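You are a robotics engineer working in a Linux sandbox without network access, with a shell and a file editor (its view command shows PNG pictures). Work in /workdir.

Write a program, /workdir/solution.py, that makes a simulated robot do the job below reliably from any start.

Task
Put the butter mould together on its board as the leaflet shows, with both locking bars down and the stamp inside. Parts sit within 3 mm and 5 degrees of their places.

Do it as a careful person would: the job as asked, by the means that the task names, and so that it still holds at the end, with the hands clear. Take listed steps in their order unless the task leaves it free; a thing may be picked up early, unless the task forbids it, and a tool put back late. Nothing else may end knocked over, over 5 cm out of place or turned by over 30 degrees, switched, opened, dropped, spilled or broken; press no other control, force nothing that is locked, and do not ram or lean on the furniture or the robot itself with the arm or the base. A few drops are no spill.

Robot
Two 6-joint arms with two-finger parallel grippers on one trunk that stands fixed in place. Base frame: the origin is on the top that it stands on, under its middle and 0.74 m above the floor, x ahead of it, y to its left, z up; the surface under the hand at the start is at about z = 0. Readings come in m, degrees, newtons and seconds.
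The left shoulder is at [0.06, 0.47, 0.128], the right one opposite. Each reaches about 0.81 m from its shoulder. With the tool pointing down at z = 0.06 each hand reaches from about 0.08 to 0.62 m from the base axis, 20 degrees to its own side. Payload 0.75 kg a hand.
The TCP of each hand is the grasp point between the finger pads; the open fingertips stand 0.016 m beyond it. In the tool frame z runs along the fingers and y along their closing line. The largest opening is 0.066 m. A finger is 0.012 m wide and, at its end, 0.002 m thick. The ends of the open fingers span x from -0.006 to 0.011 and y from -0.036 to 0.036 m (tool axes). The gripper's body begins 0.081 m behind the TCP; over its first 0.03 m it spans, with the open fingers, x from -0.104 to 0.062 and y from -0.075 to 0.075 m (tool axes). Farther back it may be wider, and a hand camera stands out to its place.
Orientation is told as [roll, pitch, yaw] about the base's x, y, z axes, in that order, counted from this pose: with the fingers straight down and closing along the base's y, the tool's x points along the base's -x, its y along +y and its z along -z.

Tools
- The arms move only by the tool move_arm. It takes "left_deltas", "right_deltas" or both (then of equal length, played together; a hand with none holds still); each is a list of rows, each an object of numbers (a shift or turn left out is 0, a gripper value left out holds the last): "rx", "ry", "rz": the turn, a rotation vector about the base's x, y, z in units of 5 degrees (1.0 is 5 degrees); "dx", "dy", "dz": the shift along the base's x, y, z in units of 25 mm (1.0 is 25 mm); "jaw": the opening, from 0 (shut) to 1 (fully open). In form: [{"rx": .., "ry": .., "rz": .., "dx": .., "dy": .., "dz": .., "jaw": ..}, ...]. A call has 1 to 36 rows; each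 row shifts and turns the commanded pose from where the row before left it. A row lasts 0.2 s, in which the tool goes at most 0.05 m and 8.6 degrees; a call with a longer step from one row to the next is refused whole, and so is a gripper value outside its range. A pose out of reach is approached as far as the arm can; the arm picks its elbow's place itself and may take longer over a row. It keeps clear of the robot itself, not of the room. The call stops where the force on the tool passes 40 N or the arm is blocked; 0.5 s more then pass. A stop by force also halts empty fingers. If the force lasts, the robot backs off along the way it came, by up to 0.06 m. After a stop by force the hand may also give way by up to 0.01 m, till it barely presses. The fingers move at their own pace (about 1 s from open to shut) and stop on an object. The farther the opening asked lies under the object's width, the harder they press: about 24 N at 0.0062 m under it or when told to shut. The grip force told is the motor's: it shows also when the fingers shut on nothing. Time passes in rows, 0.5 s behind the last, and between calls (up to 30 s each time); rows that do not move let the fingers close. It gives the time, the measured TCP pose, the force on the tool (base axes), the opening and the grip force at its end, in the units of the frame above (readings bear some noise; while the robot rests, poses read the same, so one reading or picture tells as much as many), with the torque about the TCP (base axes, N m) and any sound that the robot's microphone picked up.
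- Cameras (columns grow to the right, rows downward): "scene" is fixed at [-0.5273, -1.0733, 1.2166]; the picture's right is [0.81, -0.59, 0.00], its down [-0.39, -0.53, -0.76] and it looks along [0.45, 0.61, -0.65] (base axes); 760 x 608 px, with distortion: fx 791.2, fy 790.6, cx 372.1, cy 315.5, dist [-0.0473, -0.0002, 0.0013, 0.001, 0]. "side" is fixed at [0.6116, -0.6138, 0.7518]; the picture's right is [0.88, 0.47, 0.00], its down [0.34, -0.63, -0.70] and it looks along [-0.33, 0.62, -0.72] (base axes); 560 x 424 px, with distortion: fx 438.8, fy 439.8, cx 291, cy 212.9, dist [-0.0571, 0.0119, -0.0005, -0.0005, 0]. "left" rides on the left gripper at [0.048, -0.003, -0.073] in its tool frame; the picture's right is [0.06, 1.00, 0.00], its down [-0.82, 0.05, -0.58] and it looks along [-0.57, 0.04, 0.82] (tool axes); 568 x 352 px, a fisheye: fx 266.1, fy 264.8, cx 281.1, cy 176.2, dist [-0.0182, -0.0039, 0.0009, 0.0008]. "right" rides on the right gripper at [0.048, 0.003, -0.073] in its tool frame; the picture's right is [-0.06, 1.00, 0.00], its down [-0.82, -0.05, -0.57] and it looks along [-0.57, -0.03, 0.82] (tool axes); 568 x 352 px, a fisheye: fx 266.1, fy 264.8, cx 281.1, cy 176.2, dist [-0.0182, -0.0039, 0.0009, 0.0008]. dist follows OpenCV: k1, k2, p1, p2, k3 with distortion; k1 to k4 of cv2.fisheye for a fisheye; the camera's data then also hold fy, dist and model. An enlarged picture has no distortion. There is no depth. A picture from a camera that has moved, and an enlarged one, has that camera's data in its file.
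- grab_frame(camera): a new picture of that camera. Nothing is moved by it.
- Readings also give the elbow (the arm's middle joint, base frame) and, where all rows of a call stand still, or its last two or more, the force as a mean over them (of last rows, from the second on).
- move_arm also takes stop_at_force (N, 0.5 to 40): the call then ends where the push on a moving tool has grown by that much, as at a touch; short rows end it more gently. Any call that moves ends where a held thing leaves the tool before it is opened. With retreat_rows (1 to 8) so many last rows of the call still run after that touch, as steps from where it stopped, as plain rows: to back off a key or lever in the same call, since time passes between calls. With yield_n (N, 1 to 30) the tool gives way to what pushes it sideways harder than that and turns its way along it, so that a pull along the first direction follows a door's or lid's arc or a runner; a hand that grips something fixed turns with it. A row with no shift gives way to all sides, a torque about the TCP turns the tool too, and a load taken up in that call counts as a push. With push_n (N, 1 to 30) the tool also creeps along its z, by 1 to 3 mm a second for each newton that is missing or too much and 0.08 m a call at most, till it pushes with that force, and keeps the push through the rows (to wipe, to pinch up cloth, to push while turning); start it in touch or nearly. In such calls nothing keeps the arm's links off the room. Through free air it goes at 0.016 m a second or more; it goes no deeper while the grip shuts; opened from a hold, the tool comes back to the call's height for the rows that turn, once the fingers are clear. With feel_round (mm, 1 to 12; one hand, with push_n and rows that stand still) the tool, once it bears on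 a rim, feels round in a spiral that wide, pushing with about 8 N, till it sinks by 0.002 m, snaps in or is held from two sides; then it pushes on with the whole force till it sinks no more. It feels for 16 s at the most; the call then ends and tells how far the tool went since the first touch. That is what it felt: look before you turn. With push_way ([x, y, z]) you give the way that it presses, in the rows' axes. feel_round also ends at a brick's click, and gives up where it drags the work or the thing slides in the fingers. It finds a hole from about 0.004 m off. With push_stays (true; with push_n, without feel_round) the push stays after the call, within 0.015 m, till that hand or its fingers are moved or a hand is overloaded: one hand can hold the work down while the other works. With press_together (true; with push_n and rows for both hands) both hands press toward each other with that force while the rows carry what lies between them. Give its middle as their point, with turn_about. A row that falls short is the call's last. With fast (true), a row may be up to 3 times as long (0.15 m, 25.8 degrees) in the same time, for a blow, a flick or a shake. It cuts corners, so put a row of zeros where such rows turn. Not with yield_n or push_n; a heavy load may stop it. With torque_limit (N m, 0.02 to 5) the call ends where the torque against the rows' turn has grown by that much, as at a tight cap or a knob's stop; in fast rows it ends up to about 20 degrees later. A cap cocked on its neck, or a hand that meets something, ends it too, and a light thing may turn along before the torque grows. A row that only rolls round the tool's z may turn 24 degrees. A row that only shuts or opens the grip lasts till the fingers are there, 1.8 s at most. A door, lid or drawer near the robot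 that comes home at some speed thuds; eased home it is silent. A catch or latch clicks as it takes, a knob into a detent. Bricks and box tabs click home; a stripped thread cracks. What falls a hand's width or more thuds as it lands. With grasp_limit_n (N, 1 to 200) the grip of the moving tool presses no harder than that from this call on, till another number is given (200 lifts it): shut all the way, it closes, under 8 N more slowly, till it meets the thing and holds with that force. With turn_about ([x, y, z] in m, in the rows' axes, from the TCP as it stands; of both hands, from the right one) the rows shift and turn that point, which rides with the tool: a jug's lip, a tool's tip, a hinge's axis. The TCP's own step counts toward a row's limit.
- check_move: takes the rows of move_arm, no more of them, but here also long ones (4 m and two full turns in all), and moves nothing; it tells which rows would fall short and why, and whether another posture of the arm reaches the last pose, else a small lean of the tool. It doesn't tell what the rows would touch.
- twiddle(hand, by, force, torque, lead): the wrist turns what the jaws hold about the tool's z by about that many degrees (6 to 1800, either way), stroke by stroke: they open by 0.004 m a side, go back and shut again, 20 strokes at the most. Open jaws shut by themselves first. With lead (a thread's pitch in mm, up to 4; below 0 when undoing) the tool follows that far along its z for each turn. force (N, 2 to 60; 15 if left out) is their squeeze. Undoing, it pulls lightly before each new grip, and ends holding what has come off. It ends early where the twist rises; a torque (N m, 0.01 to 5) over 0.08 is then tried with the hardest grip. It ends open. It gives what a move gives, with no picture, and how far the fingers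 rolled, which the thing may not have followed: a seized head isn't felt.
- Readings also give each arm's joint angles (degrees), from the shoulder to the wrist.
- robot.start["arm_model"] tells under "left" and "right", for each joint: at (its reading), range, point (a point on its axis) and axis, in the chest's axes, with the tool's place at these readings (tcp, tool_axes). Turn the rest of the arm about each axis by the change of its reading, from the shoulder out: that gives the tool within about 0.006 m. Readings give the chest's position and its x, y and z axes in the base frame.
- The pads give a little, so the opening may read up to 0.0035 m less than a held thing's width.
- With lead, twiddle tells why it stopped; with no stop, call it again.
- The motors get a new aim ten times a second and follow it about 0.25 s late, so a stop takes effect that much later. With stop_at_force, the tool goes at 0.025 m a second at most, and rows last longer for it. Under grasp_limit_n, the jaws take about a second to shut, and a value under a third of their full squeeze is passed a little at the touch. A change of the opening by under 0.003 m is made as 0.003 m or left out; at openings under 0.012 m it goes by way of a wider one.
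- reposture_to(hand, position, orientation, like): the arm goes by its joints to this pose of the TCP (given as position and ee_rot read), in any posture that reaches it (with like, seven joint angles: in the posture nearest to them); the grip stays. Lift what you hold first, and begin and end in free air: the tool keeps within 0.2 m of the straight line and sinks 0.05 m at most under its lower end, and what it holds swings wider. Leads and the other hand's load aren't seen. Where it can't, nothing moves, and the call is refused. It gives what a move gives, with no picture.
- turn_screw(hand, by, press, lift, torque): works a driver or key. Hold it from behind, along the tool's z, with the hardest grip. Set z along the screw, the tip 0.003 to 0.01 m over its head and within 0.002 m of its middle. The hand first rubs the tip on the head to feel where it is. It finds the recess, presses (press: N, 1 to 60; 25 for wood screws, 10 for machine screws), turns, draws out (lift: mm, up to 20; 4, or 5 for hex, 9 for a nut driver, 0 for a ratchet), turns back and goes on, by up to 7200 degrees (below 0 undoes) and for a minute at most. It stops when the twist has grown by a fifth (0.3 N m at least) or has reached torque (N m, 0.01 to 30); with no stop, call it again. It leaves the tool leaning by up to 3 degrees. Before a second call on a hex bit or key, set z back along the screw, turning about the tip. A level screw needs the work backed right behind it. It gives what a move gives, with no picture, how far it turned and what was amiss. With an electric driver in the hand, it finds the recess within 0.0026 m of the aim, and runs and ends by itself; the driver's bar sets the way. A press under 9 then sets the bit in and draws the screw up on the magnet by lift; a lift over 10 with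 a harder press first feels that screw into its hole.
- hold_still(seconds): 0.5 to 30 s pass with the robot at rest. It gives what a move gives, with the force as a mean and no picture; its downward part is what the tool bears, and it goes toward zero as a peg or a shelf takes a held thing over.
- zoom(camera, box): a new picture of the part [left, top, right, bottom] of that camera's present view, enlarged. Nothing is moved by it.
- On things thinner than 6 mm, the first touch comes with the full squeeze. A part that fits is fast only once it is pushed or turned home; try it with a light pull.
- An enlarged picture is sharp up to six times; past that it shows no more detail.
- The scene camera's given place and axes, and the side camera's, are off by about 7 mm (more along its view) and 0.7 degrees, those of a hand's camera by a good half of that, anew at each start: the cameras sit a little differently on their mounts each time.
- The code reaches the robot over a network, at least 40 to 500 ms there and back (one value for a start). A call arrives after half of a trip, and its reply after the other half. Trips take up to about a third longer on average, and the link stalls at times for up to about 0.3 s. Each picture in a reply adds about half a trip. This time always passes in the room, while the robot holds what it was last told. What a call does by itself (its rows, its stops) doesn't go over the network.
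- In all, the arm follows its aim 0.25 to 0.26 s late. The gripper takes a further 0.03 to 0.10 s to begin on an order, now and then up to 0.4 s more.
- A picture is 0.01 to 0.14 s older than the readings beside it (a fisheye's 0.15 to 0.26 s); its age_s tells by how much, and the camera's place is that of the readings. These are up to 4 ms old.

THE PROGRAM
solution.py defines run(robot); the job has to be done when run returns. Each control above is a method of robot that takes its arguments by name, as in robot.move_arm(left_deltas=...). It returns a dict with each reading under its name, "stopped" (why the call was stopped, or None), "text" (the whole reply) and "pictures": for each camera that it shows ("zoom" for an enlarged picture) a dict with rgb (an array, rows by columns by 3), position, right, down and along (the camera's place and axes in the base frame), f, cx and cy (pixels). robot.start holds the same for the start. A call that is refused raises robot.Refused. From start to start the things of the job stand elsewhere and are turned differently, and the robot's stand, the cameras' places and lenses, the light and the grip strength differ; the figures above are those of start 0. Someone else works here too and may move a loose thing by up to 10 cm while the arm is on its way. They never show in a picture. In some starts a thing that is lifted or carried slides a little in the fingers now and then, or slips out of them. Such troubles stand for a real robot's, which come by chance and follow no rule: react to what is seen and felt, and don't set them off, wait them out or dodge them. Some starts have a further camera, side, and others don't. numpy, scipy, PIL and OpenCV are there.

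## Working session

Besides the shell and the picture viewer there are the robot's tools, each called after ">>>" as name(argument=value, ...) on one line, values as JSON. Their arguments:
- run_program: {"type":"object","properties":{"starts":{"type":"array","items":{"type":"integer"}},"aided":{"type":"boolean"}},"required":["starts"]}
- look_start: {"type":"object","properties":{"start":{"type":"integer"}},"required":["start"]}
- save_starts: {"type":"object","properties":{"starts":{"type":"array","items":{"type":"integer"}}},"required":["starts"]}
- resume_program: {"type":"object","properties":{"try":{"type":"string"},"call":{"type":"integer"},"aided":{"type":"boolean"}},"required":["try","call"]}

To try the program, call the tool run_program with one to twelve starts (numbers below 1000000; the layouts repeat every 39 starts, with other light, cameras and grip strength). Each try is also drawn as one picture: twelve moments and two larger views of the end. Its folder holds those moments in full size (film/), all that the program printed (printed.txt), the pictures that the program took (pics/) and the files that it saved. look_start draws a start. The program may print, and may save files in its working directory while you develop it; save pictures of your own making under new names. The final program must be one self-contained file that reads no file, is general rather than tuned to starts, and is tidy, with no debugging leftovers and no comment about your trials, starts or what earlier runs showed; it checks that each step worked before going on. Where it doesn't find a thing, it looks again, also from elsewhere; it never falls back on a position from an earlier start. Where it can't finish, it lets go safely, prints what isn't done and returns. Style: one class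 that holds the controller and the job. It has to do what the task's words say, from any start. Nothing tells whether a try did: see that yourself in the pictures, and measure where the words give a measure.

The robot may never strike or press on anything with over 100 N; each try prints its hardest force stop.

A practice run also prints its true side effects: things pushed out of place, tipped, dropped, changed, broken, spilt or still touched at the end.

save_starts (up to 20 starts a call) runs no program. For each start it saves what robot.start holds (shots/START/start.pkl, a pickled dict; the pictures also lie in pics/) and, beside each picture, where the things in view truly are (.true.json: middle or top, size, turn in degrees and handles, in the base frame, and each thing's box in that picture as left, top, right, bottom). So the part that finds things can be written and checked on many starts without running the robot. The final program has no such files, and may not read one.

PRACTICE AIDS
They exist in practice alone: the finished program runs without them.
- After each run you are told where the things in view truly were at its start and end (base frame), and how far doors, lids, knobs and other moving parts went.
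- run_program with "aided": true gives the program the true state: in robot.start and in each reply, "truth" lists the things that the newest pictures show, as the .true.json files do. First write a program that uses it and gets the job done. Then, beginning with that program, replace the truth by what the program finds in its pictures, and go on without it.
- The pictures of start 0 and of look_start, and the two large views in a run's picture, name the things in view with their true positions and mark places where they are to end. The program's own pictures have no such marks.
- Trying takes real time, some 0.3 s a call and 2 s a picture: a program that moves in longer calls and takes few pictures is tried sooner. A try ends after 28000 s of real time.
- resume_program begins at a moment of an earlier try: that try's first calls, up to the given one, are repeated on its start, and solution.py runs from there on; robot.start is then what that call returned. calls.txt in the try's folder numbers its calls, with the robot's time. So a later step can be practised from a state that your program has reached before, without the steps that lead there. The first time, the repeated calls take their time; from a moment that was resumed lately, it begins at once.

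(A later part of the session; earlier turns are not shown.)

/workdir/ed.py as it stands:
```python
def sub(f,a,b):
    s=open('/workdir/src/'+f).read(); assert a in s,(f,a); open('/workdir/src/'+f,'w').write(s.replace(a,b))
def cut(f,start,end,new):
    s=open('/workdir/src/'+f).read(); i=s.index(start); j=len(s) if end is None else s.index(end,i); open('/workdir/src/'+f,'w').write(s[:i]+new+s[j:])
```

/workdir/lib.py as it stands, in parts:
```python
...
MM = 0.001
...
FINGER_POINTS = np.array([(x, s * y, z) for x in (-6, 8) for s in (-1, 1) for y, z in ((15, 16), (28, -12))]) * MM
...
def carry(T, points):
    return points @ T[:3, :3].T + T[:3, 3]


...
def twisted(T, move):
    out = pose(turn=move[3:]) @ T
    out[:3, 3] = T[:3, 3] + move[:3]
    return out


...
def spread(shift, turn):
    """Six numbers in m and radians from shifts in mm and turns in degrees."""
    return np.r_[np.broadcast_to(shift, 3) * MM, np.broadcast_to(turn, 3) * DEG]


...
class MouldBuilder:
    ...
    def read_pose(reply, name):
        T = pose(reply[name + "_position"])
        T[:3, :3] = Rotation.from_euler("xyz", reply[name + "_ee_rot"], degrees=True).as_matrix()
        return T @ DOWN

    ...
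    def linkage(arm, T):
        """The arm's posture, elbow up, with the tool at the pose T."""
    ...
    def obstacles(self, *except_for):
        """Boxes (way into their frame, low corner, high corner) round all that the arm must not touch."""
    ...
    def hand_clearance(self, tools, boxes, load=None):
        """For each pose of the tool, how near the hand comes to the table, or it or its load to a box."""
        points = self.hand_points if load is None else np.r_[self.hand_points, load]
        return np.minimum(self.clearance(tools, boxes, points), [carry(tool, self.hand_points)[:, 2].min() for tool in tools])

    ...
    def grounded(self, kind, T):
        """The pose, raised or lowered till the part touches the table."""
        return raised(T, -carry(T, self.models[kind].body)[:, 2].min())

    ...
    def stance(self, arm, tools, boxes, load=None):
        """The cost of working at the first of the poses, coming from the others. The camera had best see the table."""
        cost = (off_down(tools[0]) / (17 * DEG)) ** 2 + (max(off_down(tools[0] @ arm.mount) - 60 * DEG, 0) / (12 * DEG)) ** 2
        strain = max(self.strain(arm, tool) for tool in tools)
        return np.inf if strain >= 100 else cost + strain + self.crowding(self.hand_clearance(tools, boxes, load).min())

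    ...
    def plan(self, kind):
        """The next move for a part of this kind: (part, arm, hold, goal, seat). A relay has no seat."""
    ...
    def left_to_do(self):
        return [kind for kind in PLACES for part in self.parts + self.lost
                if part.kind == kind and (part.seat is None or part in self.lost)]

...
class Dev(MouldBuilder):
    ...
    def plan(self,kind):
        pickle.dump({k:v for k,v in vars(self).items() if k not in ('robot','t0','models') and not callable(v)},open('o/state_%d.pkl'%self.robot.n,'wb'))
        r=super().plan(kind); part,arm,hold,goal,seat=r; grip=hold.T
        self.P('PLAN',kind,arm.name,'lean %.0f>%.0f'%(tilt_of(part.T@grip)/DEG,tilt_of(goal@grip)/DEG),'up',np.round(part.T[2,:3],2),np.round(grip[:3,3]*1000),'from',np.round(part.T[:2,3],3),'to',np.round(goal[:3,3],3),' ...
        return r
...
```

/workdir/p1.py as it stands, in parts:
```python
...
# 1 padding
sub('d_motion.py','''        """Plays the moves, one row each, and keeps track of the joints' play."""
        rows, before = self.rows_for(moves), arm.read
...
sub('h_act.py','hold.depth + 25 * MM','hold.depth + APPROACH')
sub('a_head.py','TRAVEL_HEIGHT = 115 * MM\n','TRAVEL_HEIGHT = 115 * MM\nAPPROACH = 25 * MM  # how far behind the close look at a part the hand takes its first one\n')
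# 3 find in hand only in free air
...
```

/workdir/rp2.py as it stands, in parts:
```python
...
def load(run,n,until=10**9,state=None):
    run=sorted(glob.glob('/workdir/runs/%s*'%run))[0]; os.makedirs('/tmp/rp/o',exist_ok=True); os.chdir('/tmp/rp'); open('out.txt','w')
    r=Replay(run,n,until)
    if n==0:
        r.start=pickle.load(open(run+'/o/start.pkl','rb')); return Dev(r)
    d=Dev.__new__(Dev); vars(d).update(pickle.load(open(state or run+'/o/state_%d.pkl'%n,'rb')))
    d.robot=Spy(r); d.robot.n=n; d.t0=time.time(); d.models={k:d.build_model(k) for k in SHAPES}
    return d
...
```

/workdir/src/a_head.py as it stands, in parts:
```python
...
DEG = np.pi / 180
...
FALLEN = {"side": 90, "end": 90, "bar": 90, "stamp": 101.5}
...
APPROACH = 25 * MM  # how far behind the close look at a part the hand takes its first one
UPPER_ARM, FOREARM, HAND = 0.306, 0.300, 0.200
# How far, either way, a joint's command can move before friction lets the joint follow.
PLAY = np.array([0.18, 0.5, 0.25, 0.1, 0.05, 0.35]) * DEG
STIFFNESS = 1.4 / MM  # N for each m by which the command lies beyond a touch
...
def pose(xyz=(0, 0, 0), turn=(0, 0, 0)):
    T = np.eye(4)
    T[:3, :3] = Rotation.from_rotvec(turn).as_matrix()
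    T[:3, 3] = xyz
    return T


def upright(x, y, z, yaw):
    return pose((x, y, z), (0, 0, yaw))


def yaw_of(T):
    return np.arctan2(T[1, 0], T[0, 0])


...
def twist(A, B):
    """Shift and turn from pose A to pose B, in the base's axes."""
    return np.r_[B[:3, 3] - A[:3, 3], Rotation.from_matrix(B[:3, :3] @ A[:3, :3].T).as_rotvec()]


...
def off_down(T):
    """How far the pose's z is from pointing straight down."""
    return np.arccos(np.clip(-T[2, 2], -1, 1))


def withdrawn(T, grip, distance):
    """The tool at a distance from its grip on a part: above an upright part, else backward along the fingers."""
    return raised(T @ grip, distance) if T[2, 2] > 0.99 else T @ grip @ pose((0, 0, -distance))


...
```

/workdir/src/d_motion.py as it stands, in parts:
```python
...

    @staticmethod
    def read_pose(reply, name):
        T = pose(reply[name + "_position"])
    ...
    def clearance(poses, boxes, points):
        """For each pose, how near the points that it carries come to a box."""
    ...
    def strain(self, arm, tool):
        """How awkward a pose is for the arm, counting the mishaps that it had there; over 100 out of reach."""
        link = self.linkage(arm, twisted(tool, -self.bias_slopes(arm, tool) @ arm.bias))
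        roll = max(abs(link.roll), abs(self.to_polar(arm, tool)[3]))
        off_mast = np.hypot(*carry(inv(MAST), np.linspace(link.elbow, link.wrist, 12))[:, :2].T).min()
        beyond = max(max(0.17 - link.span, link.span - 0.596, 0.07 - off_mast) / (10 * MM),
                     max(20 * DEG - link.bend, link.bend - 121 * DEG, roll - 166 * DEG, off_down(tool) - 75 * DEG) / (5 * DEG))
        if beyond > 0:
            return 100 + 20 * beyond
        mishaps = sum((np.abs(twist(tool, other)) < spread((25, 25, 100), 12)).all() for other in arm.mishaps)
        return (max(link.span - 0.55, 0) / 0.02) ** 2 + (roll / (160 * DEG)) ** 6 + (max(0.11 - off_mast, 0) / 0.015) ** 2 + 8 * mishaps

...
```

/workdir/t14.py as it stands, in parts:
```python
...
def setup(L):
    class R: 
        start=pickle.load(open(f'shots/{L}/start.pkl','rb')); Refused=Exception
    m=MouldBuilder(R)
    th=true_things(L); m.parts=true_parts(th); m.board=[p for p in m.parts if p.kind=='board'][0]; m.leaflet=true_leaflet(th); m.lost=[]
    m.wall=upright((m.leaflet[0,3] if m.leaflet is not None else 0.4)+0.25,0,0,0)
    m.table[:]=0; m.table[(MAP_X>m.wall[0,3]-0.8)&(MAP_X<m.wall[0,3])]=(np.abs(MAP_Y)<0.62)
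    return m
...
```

View /workdir/m.png

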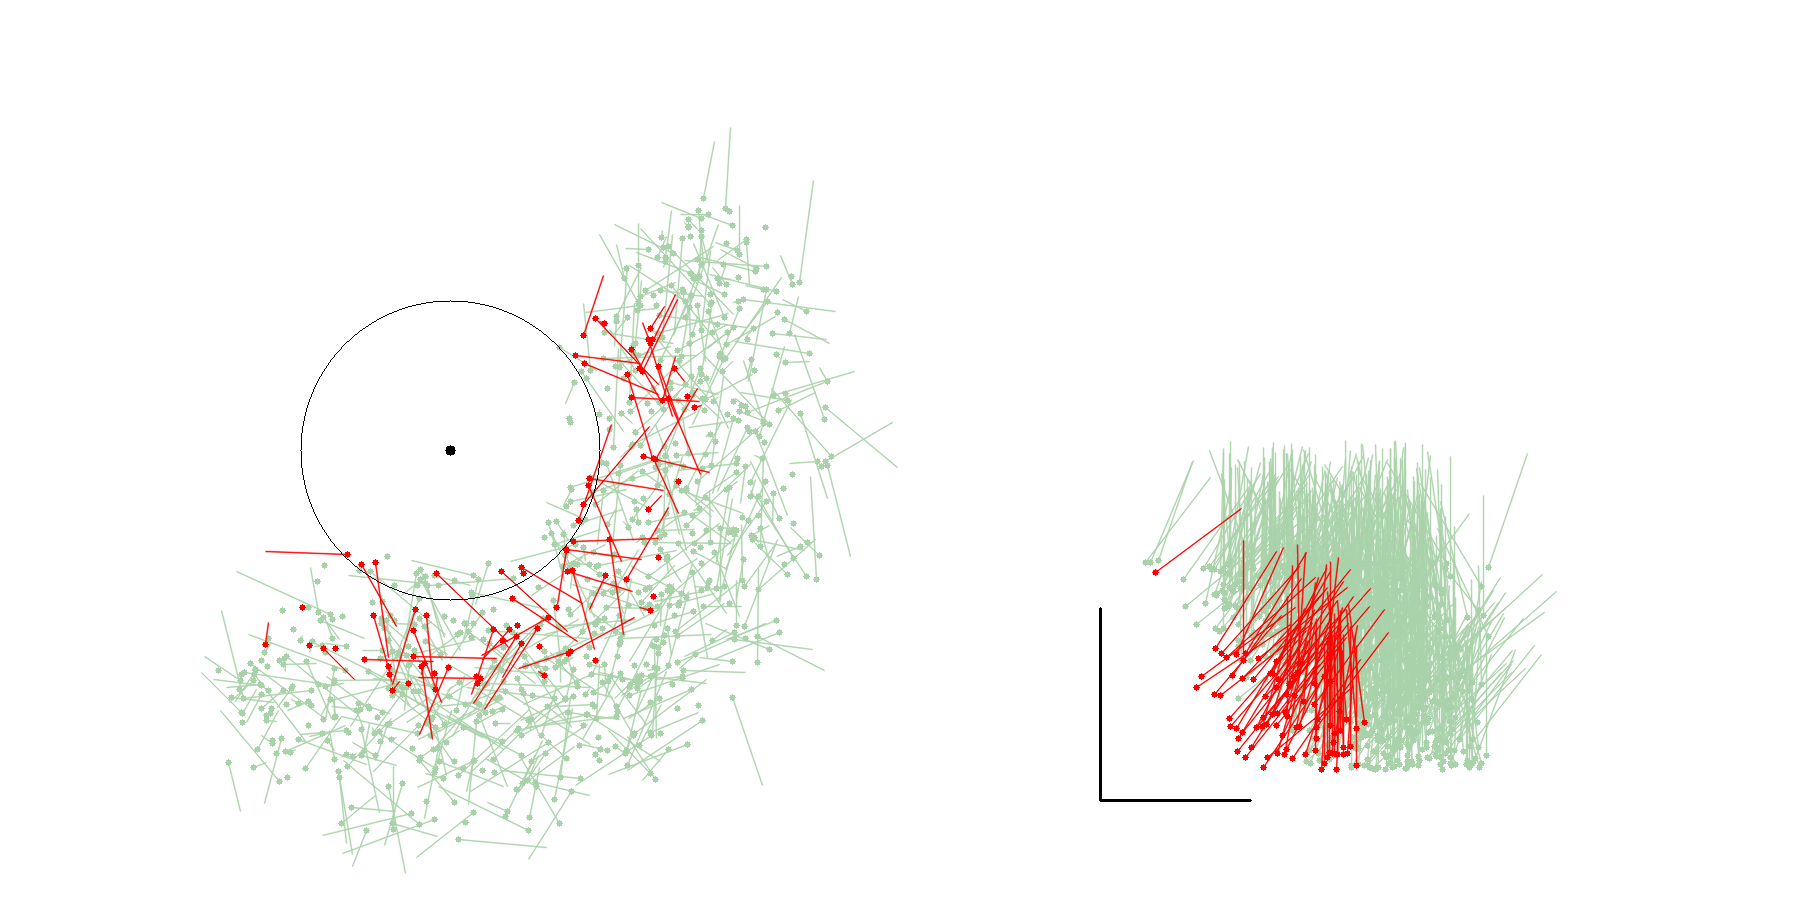

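```bash
cd /workdir && cat > pr5.py <<'E'
import pickle,numpy as np
from lib import *
from scipy.optimize import differential_evolution as de
np.set_printoptions(suppress=True,linewidth=200)
rows=pickle.load(open('pr.pkl','rb'))
for mast in (False,True):
    S=[r for r in rows if r[0]==mast and r[1] in('ok','body') and r[7]<100]
    y=np.array([r[1]=='body' for r in S]); Ts=np.array([r[9] for r in S]); B=np.array([r[10].shoulder*[1,1,0]*(not mast) for r in S])
    def dist(p,n):
        c=p[:3*n].reshape(n,3); base=p[3*n:3*n+2]
        P=(Ts[:,None,:3,:3]@c[None,:,:,None])[...,0]+Ts[:,None,:3,3]-B[:,None]-[base[0],0,base[1]]
        return (np.linalg.norm(P,axis=2)-p[3*n+2:]).min(1)
    for n in (1,2,3):
        f=lambda p:np.minimum(np.logaddexp(0,np.where(y,1,-1)*dist(p,n)/.003),6).sum()
        r=de(f,[(-.08,.08),(-.06,.06),(-.2,.02)]*n+[(-.05,.05),(-.05,.2)]+[(.05,.22)]*n,seed=1,maxiter=300,popsize=12,tol=1e-3)
        d=dist(r.x,n); print(mast,n,np.round(r.x*1000),'missed',((d>0)&y).sum(),'of',y.sum(),'false',((d<0)&~y).sum(),'worst',np.round(np.sort(d[y])[-4:]*1000),np.round(np.sort(d[~y])[:4]*1000))
E
python3 pr5.py
```

```text
False 1 [  1.  -7. -33.  -3. -13. 183.] missed 24 of 85 false 24 worst [12. 12. 12. 31.] [-15. -12. -10. -10.]
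False 2 [  1.  31.  -6.   7. -41.   5.  -3. -23. 155. 148.] missed 18 of 85 false 14 worst [ 7. 10. 14. 28.] [-9. -9. -7. -6.]
False 3 [  6. -41. -35.   1.  30.  -8.   7. -44.  20.  -2. -19. 166. 154. 132.] missed 17 of 85 false 12 worst [ 7. 10. 13. 27.] [-7. -7. -7. -7.]
True 1 [ 15.  -5. -45. -13.  47. 107.] missed 19 of 32 false 4 worst [ 74.  87.  93. 102.] [-6. -3. -2. -1.]
True 2 [  15.   -5.  -38.   50.   60. -189.  -11.   45.  103.  166.] missed 18 of 32 false 6 worst [75. 76. 79. 96.] [-4. -3. -0. -0.]
True 3 [  51.   60. -190.   22.  -18.    7.   10.    8.  -74.  -13.   25.  184.   82.  126.] missed 18 of 32 false 2 worst [75. 79. 80. 85.] [-6. -4.  0.  0.]
```

```bash
cd /workdir && cat t14.py && for d in runs/02[1-8]_*; do awk -v d=$(basename $d) '/PLAN/{p=$0} /FORGET/{f=$0} /slipped/{print d; print "   " substr(p,1,150); print "   " f; s=1} /SCAN/{if(s&&/lost \[\]/){print "   " substr($0,1,230); s=0}}' $d/out.txt; done 2>/dev/null | head -120
```

```text
from lib import *
import pickle,sys,time
def setup(L):
    class R: 
        start=pickle.load(open(f'shots/{L}/start.pkl','rb')); Refused=Exception
    m=MouldBuilder(R)
    th=true_things(L); m.parts=true_parts(th); m.board=[p for p in m.parts if p.kind=='board'][0]; m.leaflet=true_leaflet(th); m.lost=[]
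    m.wall=upright((m.leaflet[0,3] if m.leaflet is not None else 0.4)+0.25,0,0,0)
    m.table[:]=0; m.table[(MAP_X>m.wall[0,3]-0.8)&(MAP_X<m.wall[0,3])]=(np.abs(MAP_Y)<0.62)
    return m
if __name__=='__main__':
  rng=np.random.default_rng(1)
  for L in map(int,sys.argv[1:]):
    m=setup(L); fall=rng.choice(7)
    n=0;s=''
    while m.left_to_do():
        kind=m.left_to_do()[0]
        if n==fall:
            p=[p for p in m.parts if p.kind==kind and p.seat is None]
            for q in p[1:]: m.parts.remove(q); m.lost.append(q)
            p=p[0]; sg=rng.choice([-1,1])
            p.T=m.grounded(kind,p.T@pose((0,-sg*0.008,0),(sg*FALLEN[kind]*DEG,0,0))); fall=-1
        t=time.time()
        try: part,arm,hold,goal,seat=m.plan(kind)
        except RuntimeError as e: s+=str(e); break
        if not hold.seats or seat is None:
            c1=m.stance(arm,[part.T@hold.T],m.obstacles(part),FINGER_POINTS); c2=m.stance(arm,[goal@hold.T],m.obstacles(part))
            s+=' %s %s %.0f>%.0f%s c%.0f,%.0f @(%.2f,%.2f) %.0fs |'%(kind,arm.name[0],tilt_of(part.T@hold.T)/DEG,tilt_of(goal@hold.T)/DEG,'c' if (goal@hold.T)[2,0]<0 else 'b',c1,c2,*goal[:2,3],time.time()-t)
        part.T,part.seat=goal,seat
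        if seat is not None: n+=1; m.parts+=m.lost; m.lost=[]
    print(L,s,flush=True)
021_start100
    310  572 PLAN bar right lean 0>0 up [ 0. -0.  1.] [ 0.  0. 25.] from [ 0.415 -0.111] to [0.128 0.064 0.   ] RELAY
    323  600 FORGET bar [ 0.342 -0.037  0.129]
021_start100
    310  572 PLAN bar right lean 0>0 up [ 0. -0.  1.] [ 0.  0. 25.] from [ 0.415 -0.111] to [0.128 0.064 0.   ] RELAY
    323  600 FORGET bar [ 0.342 -0.037  0.129]
    335  628 SCAN rrssssllxxxx lost [] bo(257,4,71) st(453,281,46) ba(396,-80,86 up[0. 1. 0.])
021_start100
    371  728 PLAN bar right lean 50>40 up [-1.  0.  0.] [ 0.  0. 25.] from [ 0.272 -0.205] to [0.148 0.208 0.   ] RELAY
    387  771 FORGET bar [ 0.274 -0.163  0.179]
021_start100
    371  728 PLAN bar right lean 50>40 up [-1.  0.  0.] [ 0.  0. 25.] from [ 0.272 -0.205] to [0.148 0.208 0.   ] RELAY
    387  771 FORGET bar [ 0.274 -0.163  0.179]
    399  798 SCAN rrssssllxxxx lost [] bo(257,4,71) st(453,281,46) ba(371,-271,134 up[ 0. -1.  0.])
021_start100
    434  875 PLAN bar right lean 50>40 up [1. 0. 0.] [ 0.  0. 25.] from [ 0.249 -0.206] to [0.416 0.04  0.   ] RELAY
    449  908 FORGET bar [ 0.294 -0.14   0.172]
021_start100
    434  875 PLAN bar right lean 50>40 up [1. 0. 0.] [ 0.  0. 25.] from [ 0.249 -0.206] to [0.416 0.04  0.   ] RELAY
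    449  908 FORGET bar [ 0.294 -0.14   0.172]
    461  935 SCAN ssssllrrxxxx lost [] bo(257,5,71) st(452,281,46) ba(203,-243,1 up[-0. -1.  0.])
021_start100
    461  944 PLAN bar right lean 34>56 up [-0. -1.  0.] [-9. -7. 14.] from [ 0.203 -0.243] to [ 0.096 -0.208  0.064] RELAY
    476  975 FORGET bar [ 0.199 -0.239  0.183]
021_start100
    461  944 PLAN bar right lean 34>56 up [-0. -1.  0.] [-9. -7. 14.] from [ 0.203 -0.243] to [ 0.096 -0.208  0.064] RELAY
    476  975 FORGET bar [ 0.199 -0.239  0.183]
    488  996 SCAN rrssssllxxxx lost [] bo(257,5,71) st(453,281,46) ba(206,-249,-6 up[-0. -1.  0.])
021_start100
    610 1226 PLAN stamp left lean 0>0 up [-0. -0.  1.] [ 0.  0. 73.] from [0.453 0.281] to [0.257 0.005 0.022] 
    622 1248 FORGET stamp [0.376 0.11  0.129]
021_start100
    610 1226 PLAN stamp left lean 0>0 up [-0. -0.  1.] [ 0.  0. 73.] from [0.453 0.281] to [0.257 0.005 0.022] 
    622 1248 FORGET stamp [0.376 0.11  0.129]
    634 1272 SCAN ssssllrrxxxx lost [] bo(257,5,71) st(408,182,100)
021_start101
    109  279 PLAN end right lean 0>0 up [-0. -0.  1.] [ 0.  0. 38.] from [ 0.306 -0.322] to [ 0.186 -0.12   0.022] 
    124  310 FORGET end [ 0.282 -0.236  0.124]
021_start101
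    109  279 PLAN end right lean 0>0 up [-0. -0.  1.] [ 0.  0. 38.] from [ 0.306 -0.322] to [ 0.186 -0.12   0.022] 
    124  310 FORGET end [ 0.282 -0.236  0.124]
    136  336 SCAN rrssssllxxxx lost [] bo(239,-140,-20) ba(472,-354,176) ba(429,-465,53) en(173,-316,17) st(438,192,58) en(361,-317,15 up[ 0. -1. -0.])
021_start101
    234  512 PLAN end left lean 50>40 up [-1.  0. -0.] [ 0.  0. 38.] from [0.273 0.046] to [0.244 0.024 0.   ] RELAY
    253  553 FORGET end [0.289 0.018 0.142]
021_start101
    234  512 PLAN end left lean 50>40 up [-1.  0. -0.] [ 0.  0. 38.] from [0.273 0.046] to [0.244 0.024 0.   ] RELAY
    253  553 FORGET end [0.289 0.018 0.142]
    265  581 SCAN ssssllrrxxxx lost [] bo(238,-142,-20) ba(472,-354,176) ba(430,-465,53) st(438,192,58) en(389,74,33 up[ 0. -1. -0.])
021_start111
    318  547 PLAN stamp left lean 0>0 up [-0. -0.  1.] [ 0.  0. 73.] from [0.327 0.182] to [0.267 0.038 0.022] 
    336  570 FORGET stamp [0.329 0.166 0.123]
021_start111
    318  547 PLAN stamp left lean 0>0 up [-0. -0.  1.] [ 0.  0. 73.] from [0.327 0.182] to [0.267 0.038 0.022] 
    336  570 FORGET stamp [0.329 0.166 0.123]
    348  595 SCAN llssssrrxxxx lost [] bo(267,38,-10) st(323,198,24)
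025_start117
    393  812 PLAN stamp left lean 0>0 up [ 0. -0.  1.] [ 0.  0. 73.] from [0.501 0.359] to [0.277 0.008 0.022] 
    404  831 FORGET stamp [0.501 0.359 0.038]
025_start117
    393  812 PLAN stamp left lean 0>0 up [ 0. -0.  1.] [ 0.  0. 73.] from [0.501 0.359] to [0.277 0.008 0.022] 
    404  831 FORGET stamp [0.501 0.359 0.038]
    418  853 SCAN llssssrrxxxx lost [] bo(277,9,-81) st(503,360,173)
025_start118
    167  434 PLAN end right lean 0>0 up [0. 0. 1.] [ 0.  0. 38.] from [ 0.198 -0.209] to [ 0.157 -0.02   0.022] 
    179  453 FORGET end [ 0.204 -0.192  0.123]
025_start118
    167  434 PLAN end right lean 0>0 up [0. 0. 1.] [ 0.  0. 38.] from [ 0.198 -0.209] to [ 0.157 -0.02   0.022] 
    179  453 FORGET end [ 0.204 -0.192  0.123]
    191  478 SCAN rrssssllxxxx lost [] bo(209,-42,-23) ba(265,-368,164) st(397,200,79) ba(363,-266,22) en(204,-211,158)
025_start123
    197  446 PLAN end right lean 8>8 up [0. 0. 1.] [ 0.  0. 38.] from [ 0.17 -0.2 ] to [0.332 0.012 0.   ] RELAY
    210  467 FORGET end [ 0.203 -0.141  0.117]
025_start123
    197  446 PLAN end right lean 8>8 up [0. 0. 1.] [ 0.  0. 38.] from [ 0.17 -0.2 ] to [0.332 0.012 0.   ] RELAY
    210  467 FORGET end [ 0.203 -0.141  0.117]
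    222  492 SCAN rrssssllxxxx lost [] bo(184,71,-70) ba(257,-381,27) ba(335,-232,102) st(391,258,46) en(124,-156,2)
025_start127
    332  713 PLAN bar right lean 0>0 up [ 0. -0.  1.] [ 0.  0. 25.] from [ 0.445 -0.272] to [ 0.354 -0.109  0.056] 
    346  733 FORGET bar [ 0.446 -0.27   0.037]
025_start127
    332  713 PLAN bar right lean 0>0 up [ 0. -0.  1.] [ 0.  0. 25.] from [ 0.445 -0.272] to [ 0.354 -0.109  0.056] 
    346  733 FORGET bar [ 0.446 -0.27   0.037]
    360  758 SCAN rrssssllxxxx lost [] bo(364,-27,83) st(483,328,114) ba(445,-259,4 up[ 0. -1.  0.])
027_start117
    418    0 PLAN stamp left lean 0>0 up [-0. -0.  1.] [ 0.  0. 73.] from [0.503 0.36 ] to [0.277 0.009 0.022] 
    431   24 FORGET stamp [0.22  0.151 0.131]
027_start117
    418    0 PLAN stamp left lean 0>0 up [-0. -0.  1.] [ 0.  0. 73.] from [0.503 0.36 ] to [0.277 0.009 0.022] 
    431   24 FORGET stamp [0.22  0.151 0.131]
    443   47 SCAN ssssllrrxxxx lost [] bo(277,8,-81) st(177,227,104)
027_start117
    443   47 PLAN stamp left lean 0>0 up [ 0. -0.  1.] [ 0.  0. 73.] from [0.177 0.227] to [0.277 0.008 0.022] 
    451   60 FORGET stamp [0.177 0.228 0.039]
027_start117
    443   47 PLAN stamp left lean 0>0 up [ 0. -0.  1.] [ 0.  0. 73.] from [0.177 0.227] to [0.277 0.008 0.022] 
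    451   60 FORGET stamp [0.177 0.228 0.039]
    465   89 SCAN llssssrrxxxx lost [] bo(277,9,-81) st(176,232,104)
028_start132
    251  490 PLAN bar right lean 8>8 up [-0.  0.  1.] [ 0.  0. 25.] from [ 0.302 -0.319] to [0.298 0.047 0.056] 
    263  511 FORGET bar [ 0.312 -0.305  0.125]
028_start132
    251  490 PLAN bar right lean 8>8 up [-0.  0.  1.] [ 0.  0. 25.] from [ 0.302 -0.319] to [0.298 0.047 0.056] 
    263  511 FORGET bar [ 0.312 -0.305  0.125]
    277  534 SCAN rrssssllxxxx lost [] bo(216,40,5) st(389,180,90) ba(309,-316,124)
028_start136
    211  448 PLAN bar right lean 0>0 up [-0. -0.  1.] [ 0.  0. 25.] from [ 0.206 -0.176] to [ 0.232 -0.008  0.056] 
    219  461 FORGET bar [ 0.205 -0.176  0.038]
028_start136
    211  448 PLAN bar right lean 0>0 up [-0. -0.  1.] [ 0.  0. 25.] from [ 0.206 -0.176] to [ 0.232 -0.008  0.056] 
    219  461 FORGET bar [ 0.205 -0.176  0.038]
    233  485 SCAN rrssssllxxxx lost [] bo(315,-10,-2) st(477,166,28) ba(400,-355,125) ba(204,-172,115)
028_start152
     57  165 PLAN side left lean 8>8 up [-0. -0.  1.] [ 0.  0. 41.] from [0.219 0.193] to [ 0.255 -0.046  0.014] 
     70  189 FORGET side [0.229 0.149 0.122]
028_start152
     57  165 PLAN side left lean 8>8 up [-0. -0.  1.] [ 0.  0. 41.] from [0.219 0.193] to [ 0.255 -0.046  0.014] 
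     70  189 FORGET side [0.229 0.149 0.122]
     82  213 SCAN llssssrrxxxx lost [] en(180,-200,165) bo(227,-20,48) st(440,185,53) en(297,-278,-2) ba(302,-375,74) ba(455,-81,150) si(204,181,-178 up[-0. -1.  0.])
028_start154
```

```bash
cd /workdir && cat src/dev_exp6.py src/dev_exp8.py st.sh rp2.py vs.py; grep -v step runs/028_start154/out.txt | cut -c1-200 | sed -n 1,30p
```

```text
def topple(self,kind):
    part,arm,hold,goal,seat=self.plan(kind)
    for other in without(self.arms,[arm]): self.park(other)
    T=part.T
    if kind=='stamp':
        opts=[o for o in self.pick_options(part,part.T) if abs(o[2].T[0,1])>0.99]; _,arm,hold=opts[0]
        for other in without(self.arms,[arm]): self.park(other)
        self.pick(arm,part,hold)
        Gs=[raised(self.grounded(kind,T@pose(turn=(sg*66*DEG,0,0))),0.004) for sg in (1,-1)]
        G=min(Gs,key=lambda G:self.stance(arm,[G@inv(arm.grip)],self.obstacles(part)))
        self.travel(arm,raised(G,0.03)@inv(arm.grip)); self.follow(arm,[G@inv(arm.grip)])
        arm.held=None; self.set_fingers(arm,0.066)
        self.follow(arm,[arm.tool@pose((0,0,-0.06))]); self.follow(arm,[raised(arm.tool,0.04)])
    else:
        sg=self.random.choice([-1,1]) if not TOWARD else min((-1,1),key=lambda s:self.clearance([T@pose((0,s*0.04,0))],self.obstacles(part),self.models[kind].body)[0])
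        H=self.models[kind].size[2]; up=H-GRIP_HEIGHT[kind]*MM+0.016-0.007
        at=lambda y,z: part.T@pose((0,sg*y,z))@hold.T
        self.travel(arm,at(-0.02,up+0.04),0.0); self.confirm(arm,part,(WIDE,))
        self.settle(arm,at(-0.02,up),spread(2,2))
        self.follow(arm,[at(0.012,up)],pace=0.006); self.follow(arm,[raised(arm.tool,0.05)],0.04)
    self.P('TOPPLE',kind)
    part.T=T; self.forget(part)
    return part
TOWARD=False
def job(self):
    for arm in self.arms: self.find_mount(arm)
    self.survey()
    start=int(os.getcwd().split('start')[-1].split('_')[0])
    kinds=KINDS[start%len(KINDS):]+KINDS[:start%len(KINDS)]
    for kind in kinds:
        part=None
        for _ in range(6):
            try:
                self.draw_back(); self.survey()
                if part is None:
                    part=topple(self,kind); raise LookupError('toppled')
                while part.T[2,2]<0.99 or any(a.held for a in self.arms):
                    self.only=part; self.move_part(kind); self.only=None
                self.P('RIGHTED',kind); break
            except LookupError as e: self.only=None; print('Looking again',e)
            except RuntimeError as e: self.only=None; print('Giving up',e); break
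        if any(a.held for a in self.arms) or self.lost: return
_plan=Dev.plan
def plan(self,kind):
    o=[p for p in self.parts if p.kind==kind and getattr(self,'only',None) and p is not self.only]
    for p in o: p.seat=pose((9,9,9))
    try: return _plan(self,kind)
    finally:
        for p in o: p.seat=None
Dev.job=job; Dev.plan=plan
KINDS=['side','end','bar']
_mp=Dev.move_part
def move_part(self,kind):
    _mp(self,kind)
    start=int(os.getcwd().split('start')[-1].split('_')[0])
    n=sum(p.seat is not None for p in self.parts)
    if n==2+start%3 and not getattr(self,'pushed',0):
        self.pushed=1
        opts=[(o,s) for s in self.seated('side') for o in self.pick_options(s,s.T)[:1]]
        (c,arm,hold),side=min(opts,key=lambda x:x[0][0])
        self.park(*without(self.arms,[arm]))
        sg=np.sign((inv(self.board.T)@side.T)[1,3])*np.sign((inv(self.board.T)@side.T)[1,1])
        at=lambda y,z: side.T@pose((0,sg*y,z))@hold.T
        up=0.06-0.041+0.016-0.008
        self.travel(arm,at(-0.02,up+0.04),0.0); self.confirm(arm,self.board,(WIDE,))
        self.settle(arm,at(-0.02,up),spread(2,2)); T=at(0.002,up); U=at(-0.02,up)
        self.follow(arm,[T],pace=0.004); self.P('PUSH',arm.force); self.follow(arm,[U]); self.follow(arm,[raised(arm.tool,0.06)],0.04)
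        self.confirm(arm,self.board,(NEAR,WIDE))
        self.P('PUSHED',len(self.wedged()))
    if n==5: raise RuntimeError('enough')
Dev.move_part=move_part
#!/bin/bash
# summary of the runs with a prefix
for d in runs/$1*; do echo "== $d $(grep -c 'WORK.*True' $d/out.txt) ok, $(grep -c 'WORK.*False' $d/out.txt) retries, $(grep -c RELAY $d/out.txt) relays; $(tail -1 $d/out.txt)"; grep "LEAN\|STRAIGHTEN\|SAY\|STOPPED\|Error\|FORGET\|WORK.*False" $d/out.txt | grep -v "put together"| cut -c1-170 | head -${2:-8}; done
"""Offline replay of a recorded run: d=load(run,N) gives the controller as it was at PLAN after call N."""
from lib import *
import glob,lib
class Stop(BaseException): pass
class Replay:
    class Refused(Exception): pass
    def __init__(s,run,n,until):
        s.rec={}; f=open(run+'/o/rec.pkl','rb'); s.n=n; s.until=until; s.start={}
        try:
            while 1: r=pickle.load(f); s.rec[r[0]]=r
        except EOFError: pass
        zs=[k for k in s.rec if s.rec[k][1]=='zoom']; files=sorted(glob.glob(run+'/pics/*zoom.png'),key=lambda p:int(os.path.basename(p).split('_')[0]))
        s.png=dict(zip(zs[::-1],files[::-1]))
    def __getattr__(s,k):
        def f(**a):
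            s.n+=1
            if s.n>s.until: raise Stop('until')
            n,kk,aa,r=s.rec[s.n]
            if kk!=k: raise Stop('diverged at %d: %s vs %s'%(n,k,kk))
            if k=='zoom': r['pictures']['zoom']['rgb']=cv2.imread(s.png[n])[:,:,::-1].copy()
            return r
        return f
def load(run,n,until=10**9,state=None):
    run=sorted(glob.glob('/workdir/runs/%s*'%run))[0]; os.makedirs('/tmp/rp/o',exist_ok=True); os.chdir('/tmp/rp'); open('out.txt','w')
    r=Replay(run,n,until)
    if n==0:
        r.start=pickle.load(open(run+'/o/start.pkl','rb')); return Dev(r)
    d=Dev.__new__(Dev); vars(d).update(pickle.load(open(state or run+'/o/state_%d.pkl'%n,'rb')))
    d.robot=Spy(r); d.robot.n=n; d.t0=time.time(); d.models={k:d.build_model(k) for k in SHAPES}
    return d
def go(d):
    try: d.move_part(d.left_to_do()[0])
    except Stop as e: print('stop',e)
    except LookupError as e: print('LookupError',e)
    print(open('out.txt').read())
import sys,cv2,numpy as np,glob
d=sorted(glob.glob('runs/%s*'%sys.argv[1]))[0]
ims=[]
for n in sys.argv[2:]:
    i=cv2.imread(d+'/o/%04d.jpg'%int(n));cv2.putText(i,n,(5,25),0,0.9,(0,255,255),2);ims.append(i)
W=max(i.shape[1] for i in ims);rows=[];cur=[]
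W=max(W,1700)
for i in ims:
    if sum(c.shape[1] for c in cur)+i.shape[1]>W+10: rows.append(cur);cur=[]
    cur.append(i)
rows.append(cur)
o=[]
for r in rows:
    h=max(i.shape[0] for i in r);x=np.hstack([np.pad(i,((0,h-i.shape[0]),(0,0),(0,0))) for i in r]);o.append(np.pad(x,((0,0),(0,W+10-x.shape[1]),(0,0))))
o=np.vstack(o);s=min(1,2000/o.shape[1],1600/o.shape[0])
cv2.imwrite('m.png',cv2.resize(o,None,fx=s,fy=s,interpolation=cv2.INTER_AREA))
  12   89 SCAN sssllrrxxx lost [] bo(221,56,-7) en(163,-97,175) en(280,-132,-4) ba(380,-212,132) si(343,362,94) si(71,302,-164) st(523,323,177) ba(462,152,73)
  13   94 PLAN side left lean 0>0 up [0. 0. 1.] [ 0.  0. 41.] from [0.343 0.362] to [0.225 0.094 0.014] 
  18  103   look l 1 d [  4.29   2.31   1.07 |  0.50  -0.62  -0.05]  bo1.00 si0.99 st1.00 ba0.95
  20  106   look l 1 d [ -0.08   0.26  -0.29 |  0.16   0.09   0.06]  bo1.00 si1.00 st1.00 ba1.00
  25  113   look l 2 d [  0.07   0.05   0.20 | -0.01  -0.05   0.03] grip [ -0.11   0.94   0.09 | -0.21   0.13  -0.07] bo1.00 st0.94 si*1.00
  29  123   look l 2 d [ -6.00   0.20  -1.16 |  0.12   0.82  -0.08] grip [  0.03  -0.04  -0.10 |  0.09  -0.02   0.01] bo0.98 en1.00 si*0.99 en1.00
  34  130   look l 4 d [ -0.28  -0.20   0.29 | -0.05   0.02   0.08] grip [  0.05  -0.28  -0.03 | -0.27  -0.04  -0.01] bo0.99 en0.99 ba1.00 si*0.99 en1.00
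  47  153 WORK side True calls 13
  50  157   look l 2 d [  0.27   0.01  -0.16 |  0.06  -0.02  -0.07] grip [ -0.13   0.24   0.04 |  0.23   0.20   0.11] bo0.99 si*1.00 en1.00 en1.00 ba0.95
  50  157 RELEASE [  0.01   0.66  -0.02 |  0.15   0.14  -0.06] [-2.7  4.  14.1] board [219.9  56.1]
  55  165   look l 2 d [  0.05   0.06  -0.03 |  0.00   0.03   0.06]  bo0.98 si1.00 ba1.00 en1.00 en1.00
  55  165 PLAN side left lean 0>0 up [-0.  0.  1.] [ 0.  0. 41.] from [0.071 0.302] to [0.215 0.018 0.014] 
  59  176   look l 1 d [  3.94   1.81  -0.08 | -0.38  -0.49  -0.04]  bo1.00 si0.97
  61  178   look l 1 d [  0.11   0.11  -0.13 |  0.05  -0.08   0.01]  bo1.00 si0.92
  66  188   look l 2 d [  0.08   0.04   0.15 | -0.01  -0.01   0.03] grip [  0.33  -1.47   0.18 |  0.10   0.01   0.01] bo1.00 si*0.70
  68  193 FORGET side [0.072 0.294 0.12 ]
  68  193   STOPPED the side slipped out of the fingers stopped in row 6 (left hand): the held thing left the tool; the commanded pose is now the measured one
  68  193 SAY Looking again: the side slipped out of the fingers.
  80  214 SCAN llssssrrxxxx lost [] bo(220,56,-7) en(163,-97,175) en(280,-132,-4) ba(379,-212,132) st(523,323,177) ba(462,152,73) si(82,300,-172 up[ 0.  1. -0.])
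  80  219 PLAN side left lean 34>56 up [ 0.  1. -0.] [ 9.  7. 30.] from [0.082 0.3  ] to [0.244 0.18  0.105] RELAY
  82  233   STOPPED stopped in row 33 (left hand): the arm was blocked (arm near the robot's body); the commanded pose is now the measured one stopped in row 33 (left hand): the arm was blocked (arm n
  82  233 SAY Looking again: stopped in row 33 (left hand): the arm was blocked (arm near the robot's body); the commanded pose is now the measured one.
  93  252 SCAN sssllrrxxx lost [] bo(220,56,-7) en(163,-97,175) en(280,-132,-4) ba(379,-212,132) st(523,323,177) ba(462,152,73) si(83,301,-172 up[-0.  1. -0.])
  93  256 PLAN side left lean 34>56 up [-0.  1. -0.] [ 9.  7. 30.] from [0.083 0.301] to [0.276 0.172 0.105] RELAY
  94      SHORT check_move 7 rows: left hand would fall short: row 6, 7 (row 6: the arm would meet the robot's body; short by 0.017 m and 0.0 degrees; no clear posture reaches the last pose from here)
  95      SHORT check_move 18 rows: left hand would fall short: row 18 (row 18: the arm would meet the robot's body; short by 0.018 m and 3.0 degrees; no clear posture reaches the last pose from here)
  96      SHORT check_move 14 rows: left hand would fall short: row 13, 14 (row 13: the arm would meet the robot's body; short by 0.014 m and 3.0 degrees; no clear posture reaches the last pose from h
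  96  263 SAY Looking again: the left arm finds no way.
 106  277 SCAN sssllrrxxx lost [] bo(220,56,-7) en(163,-97,175) en(281,-132,-4) ba(380,-212,132) st(524,323,177) ba(462,152,73) si(83,301,-172 up[-0.  1. -0.])
 106  282 PLAN side left lean 34>56 up [-0.  1. -0.] [-9.  7. 30.] from [0.083 0.301] to [0.28  0.208 0.105] RELAY
```

```bash
cd /workdir && cat > pr6.py <<'E'
import pickle,numpy as np,glob,re
from lib import *
np.set_printoptions(suppress=True,linewidth=200)
class R: start=pickle.load(open('runs/029_start154/o/start.pkl','rb')); Refused=Exception
b=MouldBuilder(R)
for run in sorted(glob.glob('runs/028*')):
    f=open(run+'/o/rec.pkl','rb'); last=None
    try:
        while 1:
            n,k,a,r=pickle.load(f)
            if k=='check_move':
                m=re.search(r"\(row (\d+): the arm would meet[^;]*; short by ([\d.]+)",r['text'])
                if m:
                    name=list(a)[0].split('_')[0]; arm=b.arms[name=='right']; T=b.read_pose(last,name)
                    for row in list(a.values())[0][:int(m[1])]:
                        T=twisted(T,np.array([row[x] for x in ('dx','dy','dz','rx','ry','rz')])*spread(25,5))
                    l=b.linkage(arm,T); foot=arm.shoulder*[1,1,0]
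                    print(run[-3:],n,m[2],'tcp',np.round((T[:3,3]-foot)*1000),'wrist',np.round((l.wrist-foot)*1000),'span %.0f'%(l.span*1000),'fit %.0f'%(np.linalg.norm(carry(T,np.array([0,0,-.033]))-foot+[0,0,.013])*1000),'clear %.0f'%(1000*b.hand_clearance([T],b.obstacles())[0]),'roll %.0f'%np.degrees(l.roll))
            if 'left_position' in r: last=r
    except EOFError: pass
E
python3 pr6.py
```

```text
154 94 0.017 tcp [ -24. -138.   88.] wrist [-133. -156.  254.] span 241 fit 195 clear 3 roll 145
154 95 0.018 tcp [ -23. -138.   64.] wrist [-133. -156.  230.] span 229 fit 180 clear 3 roll 148
154 96 0.014 tcp [ -21. -139.   88.] wrist [-115. -163.  263.] span 241 fit 196 clear 6 roll 141
154 107 0.025 tcp [  54. -134.   65.] wrist [ 168. -116.  229.] span 227 fit 183 clear -0 roll -151
154 108 0.021 tcp [  54. -134.   65.] wrist [ 168. -116.  229.] span 227 fit 183 clear -0 roll -151
154 109 0.019 tcp [  54. -134.   65.] wrist [ 168. -116.  229.] span 227 fit 183 clear -0 roll -151
154 120 0.013 tcp [ -28. -137.   83.] wrist [-154. -161.  237.] span 248 fit 193 clear 5 roll -30
154 121 0.012 tcp [ -38. -141.   83.] wrist [-165. -157.  237.] span 253 fit 197 clear 8 roll -30
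154 122 0.019 tcp [ -28. -137.   58.] wrist [-154. -160.  211.] span 238 fit 178 clear 5 roll -27
154 133 0.025 tcp [  60. -132.   60.] wrist [ 189. -111.  211.] span 234 fit 181 clear 13 roll 24
154 134 0.004 tcp [  68. -128.   85.] wrist [ 199. -146.  235.] span 269 fit 200 clear 28 roll 18
154 135 0.014 tcp [  60. -133.   73.] wrist [ 202. -109.  211.] span 245 fit 188 clear 20 roll 22
154 146 0.018 tcp [  35. -134.   72.] wrist [ 101. -125.  260.] span 208 fit 182 clear -9 roll -130
154 147 0.016 tcp [  35. -134.   72.] wrist [ 101. -125.  260.] span 208 fit 182 clear -9 roll -130
154 148 0.009 tcp [  35. -134.   72.] wrist [ 101. -125.  260.] span 208 fit 182 clear -9 roll -130
154 159 0.01 tcp [ -15. -135.   88.] wrist [ -99. -153.  269.] span 230 fit 193 clear -0 roll -43
154 160 0.032 tcp [ -14. -135.   66.] wrist [ -99. -153.  246.] span 217 fit 178 clear -0 roll -41
154 161 0.03 tcp [ -14. -135.   66.] wrist [ -99. -153.  246.] span 217 fit 178 clear -0 roll -41
154 172 0.015 tcp [  -6. -135.   85.] wrist [ -65. -154.  276.] span 223 fit 190 clear -2 roll 132
154 173 0.021 tcp [  -6. -134.   69.] wrist [ -66. -147.  260.] span 208 fit 178 clear -4 roll 128
154 174 0.006 tcp [ -10. -147.   80.] wrist [ -71. -149.  270.] span 218 fit 194 clear 7 roll 120
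154 185 0.017 tcp [  44. -133.   68.] wrist [ 134. -118.  246.] span 214 fit 181 clear -10 roll 38
154 186 0.02 tcp [  44. -133.   68.] wrist [ 134. -118.  246.] span 214 fit 181 clear -10 roll 38
154 187 0.011 tcp [  44. -133.   68.] wrist [ 134. -118.  246.] span 214 fit 181 clear -10 roll 38
154 198 0.011 tcp [  65. -129.   80.] wrist [ 196. -133.  231.] span 258 fit 195 clear 22 roll 25
154 199 0.024 tcp [  59. -132.   59.] wrist [ 189. -111.  210.] span 234 fit 181 clear 12 roll 24
154 200 0.015 tcp [  59. -132.   59.] wrist [ 189. -111.  210.] span 234 fit 181 clear 12 roll 24
154 211 0.012 tcp [ -11. -136.   93.] wrist [ -95. -155.  273.] span 233 fit 196 clear -1 roll -38
154 212 0.01 tcp [ -19. -135.   89.] wrist [ -84. -168.  275.] span 238 fit 195 clear 3 roll -38
154 213 0.015 tcp [ -15. -135.   83.] wrist [ -97. -164.  263.] span 234 fit 190 clear 3 roll -38
```

```bash
cd /workdir && cat >> pr6.py <<'E'
E
sed -i 's/^for run in/extra=[]\nfor run in/; s/^                    print(run/                    extra.append((T,foot))\n                    if 0: print(run/' pr6.py && cat >> pr6.py <<'E'
from scipy.optimize import differential_evolution as de
rows=pickle.load(open('pr.pkl','rb'))
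S=[r for r in rows if not r[0] and r[1] in('ok','body') and r[7]<100]
y=np.array([r[1]=='body' for r in S]+[True]*len(extra)); Ts=np.array([r[9] for r in S]+[e[0] for e in extra]); B=np.array([r[10].shoulder*[1,1,0] for r in S]+[e[1] for e in extra])
def dist(p,box):
    n=(len(p)-3)//4; q=p[3:].reshape(n,4); c=np.r_[q[:,:3],q[:,:3]*[1,-1,1]]; rad=np.r_[q[:,3],q[:,3]]
    P=(Ts[:,None,:3,:3]@c[None,:,:,None])[...,0]+Ts[:,None,:3,3]-B[:,None]
    if box: d=np.linalg.norm(np.maximum(np.abs(P)-[p[0],p[1],p[2]],0),axis=2)
    else: d=np.hypot(np.maximum(np.hypot(P[...,0],P[...,1])-p[0],0),np.maximum(P[...,2]-p[2],0))
    return (d-rad).min(1)
for box in (0,1):
  for n in (1,2):
    f=lambda p:np.minimum(np.logaddexp(0,np.where(y,1,-1)*dist(p,box)/.002),8).sum()
    r=de(f,[(0,.15),(0,.15),(-.05,.15)]+[(-.06,.06),(0,.08),(-.15,.02),(0,.17)]*n,seed=1,maxiter=250,popsize=12,tol=1e-3)
    d=dist(r.x,box); print(box,n,np.round(r.x*1000),'missed',((d>0)&y).sum(),'of',y.sum(),'false',((d<0)&~y).sum(),'worst',np.round(np.sort(d[y])[-4:]*1000),np.round(np.sort(d[~y])[:4]*1000))
E
python3 pr6.py
```

```text
0 1 [ 83.  32.  58.   0.  32. -14.  55.] missed 14 of 115 false 15 worst [ 5. 12. 14. 38.] [-13.  -7.  -7.  -6.]
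0 2 [111.  94.  75.   7.  42. -46.  27.   1.  27.   2.  16.] missed 10 of 115 false 10 worst [ 2.  2.  8. 52.] [-7. -6. -5. -5.]
1 1 [ 25.  28.   9.   3.  39.   1. 106.] missed 18 of 115 false 18 worst [ 8.  9. 10. 29.] [-15. -10.  -8.  -7.]
1 2 [ 22.  25.   5.   3.  43. -31. 122.   5.  43.  19.  97.] missed 17 of 115 false 18 worst [ 6.  8. 11. 34.] [-14.  -6.  -5.  -5.]
```

```bash
cd /workdir && cp -r src src_029 && python3 - <<'E'
from ed import *
sub('d_motion.py' if False else 'd_motion.py',"""        beyond = max(max(0.17 - link.span, link.span - 0.596, 0.07 - off_mast) / (10 * MM),
""","""        fingers = carry(tool, FINGER_POINTS) - arm.shoulder * [1, 1, 0]
        off_base = np.linalg.norm(np.maximum(np.c_[np.hypot(*fingers[:, :2].T), fingers[:, 2]] - BASE_SIZE, 0), axis=1).min()
        beyond = max(max(0.17 - link.span, link.span - 0.596, 0.07 - off_mast, 0.045 - off_base) / (10 * MM),
""")
E
cat ed.py
```

```text
def sub(f,a,b):
    s=open('/workdir/src/'+f).read(); assert a in s,(f,a); open('/workdir/src/'+f,'w').write(s.replace(a,b))
def cut(f,start,end,new):
    s=open('/workdir/src/'+f).read(); i=s.index(start); j=len(s) if end is None else s.index(end,i); open('/workdir/src/'+f,'w').write(s[:i]+new+s[j:])
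```

```bash
cd /workdir && sed '/^def dist/,$d' pr6.py > pr7.py && cat >> pr7.py <<'E'
P=np.array([carry(T,FINGER_POINTS) for T in Ts])-B[:,None]
Q=np.stack([np.hypot(P[...,0],P[...,1]),P[...,2]],-1)
def dist(p): return np.linalg.norm(np.maximum(Q-p[:2],0),axis=2).min(1)-p[2]
f=lambda p:np.minimum(np.logaddexp(0,np.where(y,1,-1)*dist(p)/.002),8).sum()
r=de(f,[(0,.15),(-.05,.15),(0,.17)],seed=1); d=dist(r.x); print(np.round(r.x*1000))
for lo in range(-20,30,4): m=(d*1000>=lo)&(d*1000<lo+4); print(lo,y[m].sum(),m.sum())
E
python3 pr7.py
```

```text
[130.  71.   4.]
-20 0 0
-16 0 0
-12 0 0
-8 82 92
-4 17 31
0 11 28
4 2 23
8 1 26
12 1 27
16 0 24
20 0 26
24 0 34
28 0 38
```

```bash
cd /workdir && python3 - <<'E'
from ed import *
cut('d_motion.py',"        fingers = carry(tool, FINGER_POINTS)","    @staticmethod\n    def to_polar",
'''        x, y, z = (carry(tool, FINGER_POINTS) - arm.shoulder * [1, 1, 0]).T
        off_base = np.maximum(np.hypot(x, y) - BASE_RADIUS, z - BASE_HEIGHT).min()
        lengths = [0.17 - link.span, link.span - 0.596, 0.07 - off_mast, -0.01 - off_base]
        angles = [20 * DEG - link.bend, link.bend - 121 * DEG, roll - 166 * DEG, off_down(tool) - 75 * DEG]
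        beyond = max(max(lengths) / (10 * MM), max(angles) / (5 * DEG))
        if beyond > 0:
            return 100 + 20 * beyond
        mishaps = sum((np.abs(twist(tool, other)) < spread((25, 25, 100), 12)).all() for other in arm.mishaps)
        tight = np.maximum([(link.span - 0.55) / 0.02, (0.11 - off_mast) / 0.015, (0.012 - off_base) / 0.005], 0)
        return tight @ tight + (roll / (160 * DEG)) ** 6 + 8 * mishaps

''')
sub('a_head.py',"UPPER_ARM, FOREARM, HAND = 0.306, 0.300, 0.200\n","UPPER_ARM, FOREARM, HAND = 0.306, 0.300, 0.200\nBASE_RADIUS, BASE_HEIGHT = 0.132, 0.073  # the room round an arm's foot that the robot keeps the fingers out of\n")
E
python3 build.py lib && cat > mc.py <<'E'
"""Monte Carlo of falls: can the planner take the fallen part?"""
from t14 import *
import copy
rng=np.random.default_rng(int(sys.argv[1])); out=[]
for L in map(int,sys.argv[2:]):
    m=setup(L)
    while m.left_to_do():
        kind=m.left_to_do()[0]
        try: part,arm,hold,goal,seat=m.plan(kind)
        except RuntimeError as e: print(L,'NOMINAL',e); break
        T0=part.T
        u=0 if rng.random()<.65 else rng.uniform(0,.6)
        flat=rng.random()<{'side':1,'end':.6,'bar':.75,'stamp':.15}[kind]; tries=0
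        while 1:
            T=upright(*(T0[:2,3]*(1-u)+goal[:2,3]*u+rng.normal(size=2)*(.02 if kind=='side' else .035)),0,yaw_of(T0)+rng.normal()*(15 if kind=='side' else 35)*DEG)
            if flat: sg=rng.choice([-1,1]); T=m.grounded(kind,T@pose((0,-sg*0.008,0),(sg*FALLEN[kind]*DEG,0,0)))
            room=m.clearance([T],m.obstacles(part),m.models[kind].body)[0]
            if room>0: break
            tries+=1; u*=.8
        part.T=T; t=time.time()
        others=[p for p in m.parts if p.kind==kind and p.seat is None and p is not part]
        for p in others: p.seat=pose((9,9,9))
        try:
            p,a,h,g,s=m.plan(kind); c=m.stance(a,[T@h.T,withdrawn(T,h.T,0.04 if h.seats else h.depth+APPROACH)],m.obstacles(part),FINGER_POINTS)
            c2=m.stance(a,[g@h.T,withdrawn(g,h.T,0.04)],m.obstacles(part)); cl=m.hand_clearance([T@h.T],m.obstacles(part),FINGER_POINTS)[0]
        except RuntimeError as e: c=c2=np.inf; cl=0
        for p in others: p.seat=None
        print(L,kind,'flat' if flat else 'up','overlaps',tries,'room %.0f'%(room*1000),'at (%.3f,%.3f,%.0f)'%(*carry(T,m.models[kind].size*[0,0,.5])[:2],yaw_of(T)/DEG),'cost %.1f %.1f clear %.0f'%(c,c2,cl*1000),'%.0fs'%(time.time()-t),flush=True)
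        out.append((L,kind,[(p.kind,p.T,p.seat) for p in m.parts],m.parts.index(part),c))
        part.T,part.seat=goal,seat
pickle.dump(out,open('mc%s.pkl'%sys.argv[1],'wb'))
E
export OMP_NUM_THREADS=1; (timeout 1500 python3 mc.py 1 $(seq 0 2 38) > mc1.txt 2>&1 &) ; timeout 560 python3 mc.py 2 $(seq 1 2 38) > mc2.txt 2>&1; wc -l mc1.txt mc2.txt
```

```text
  141 mc1.txt
  142 mc2.txt
  283 total
```

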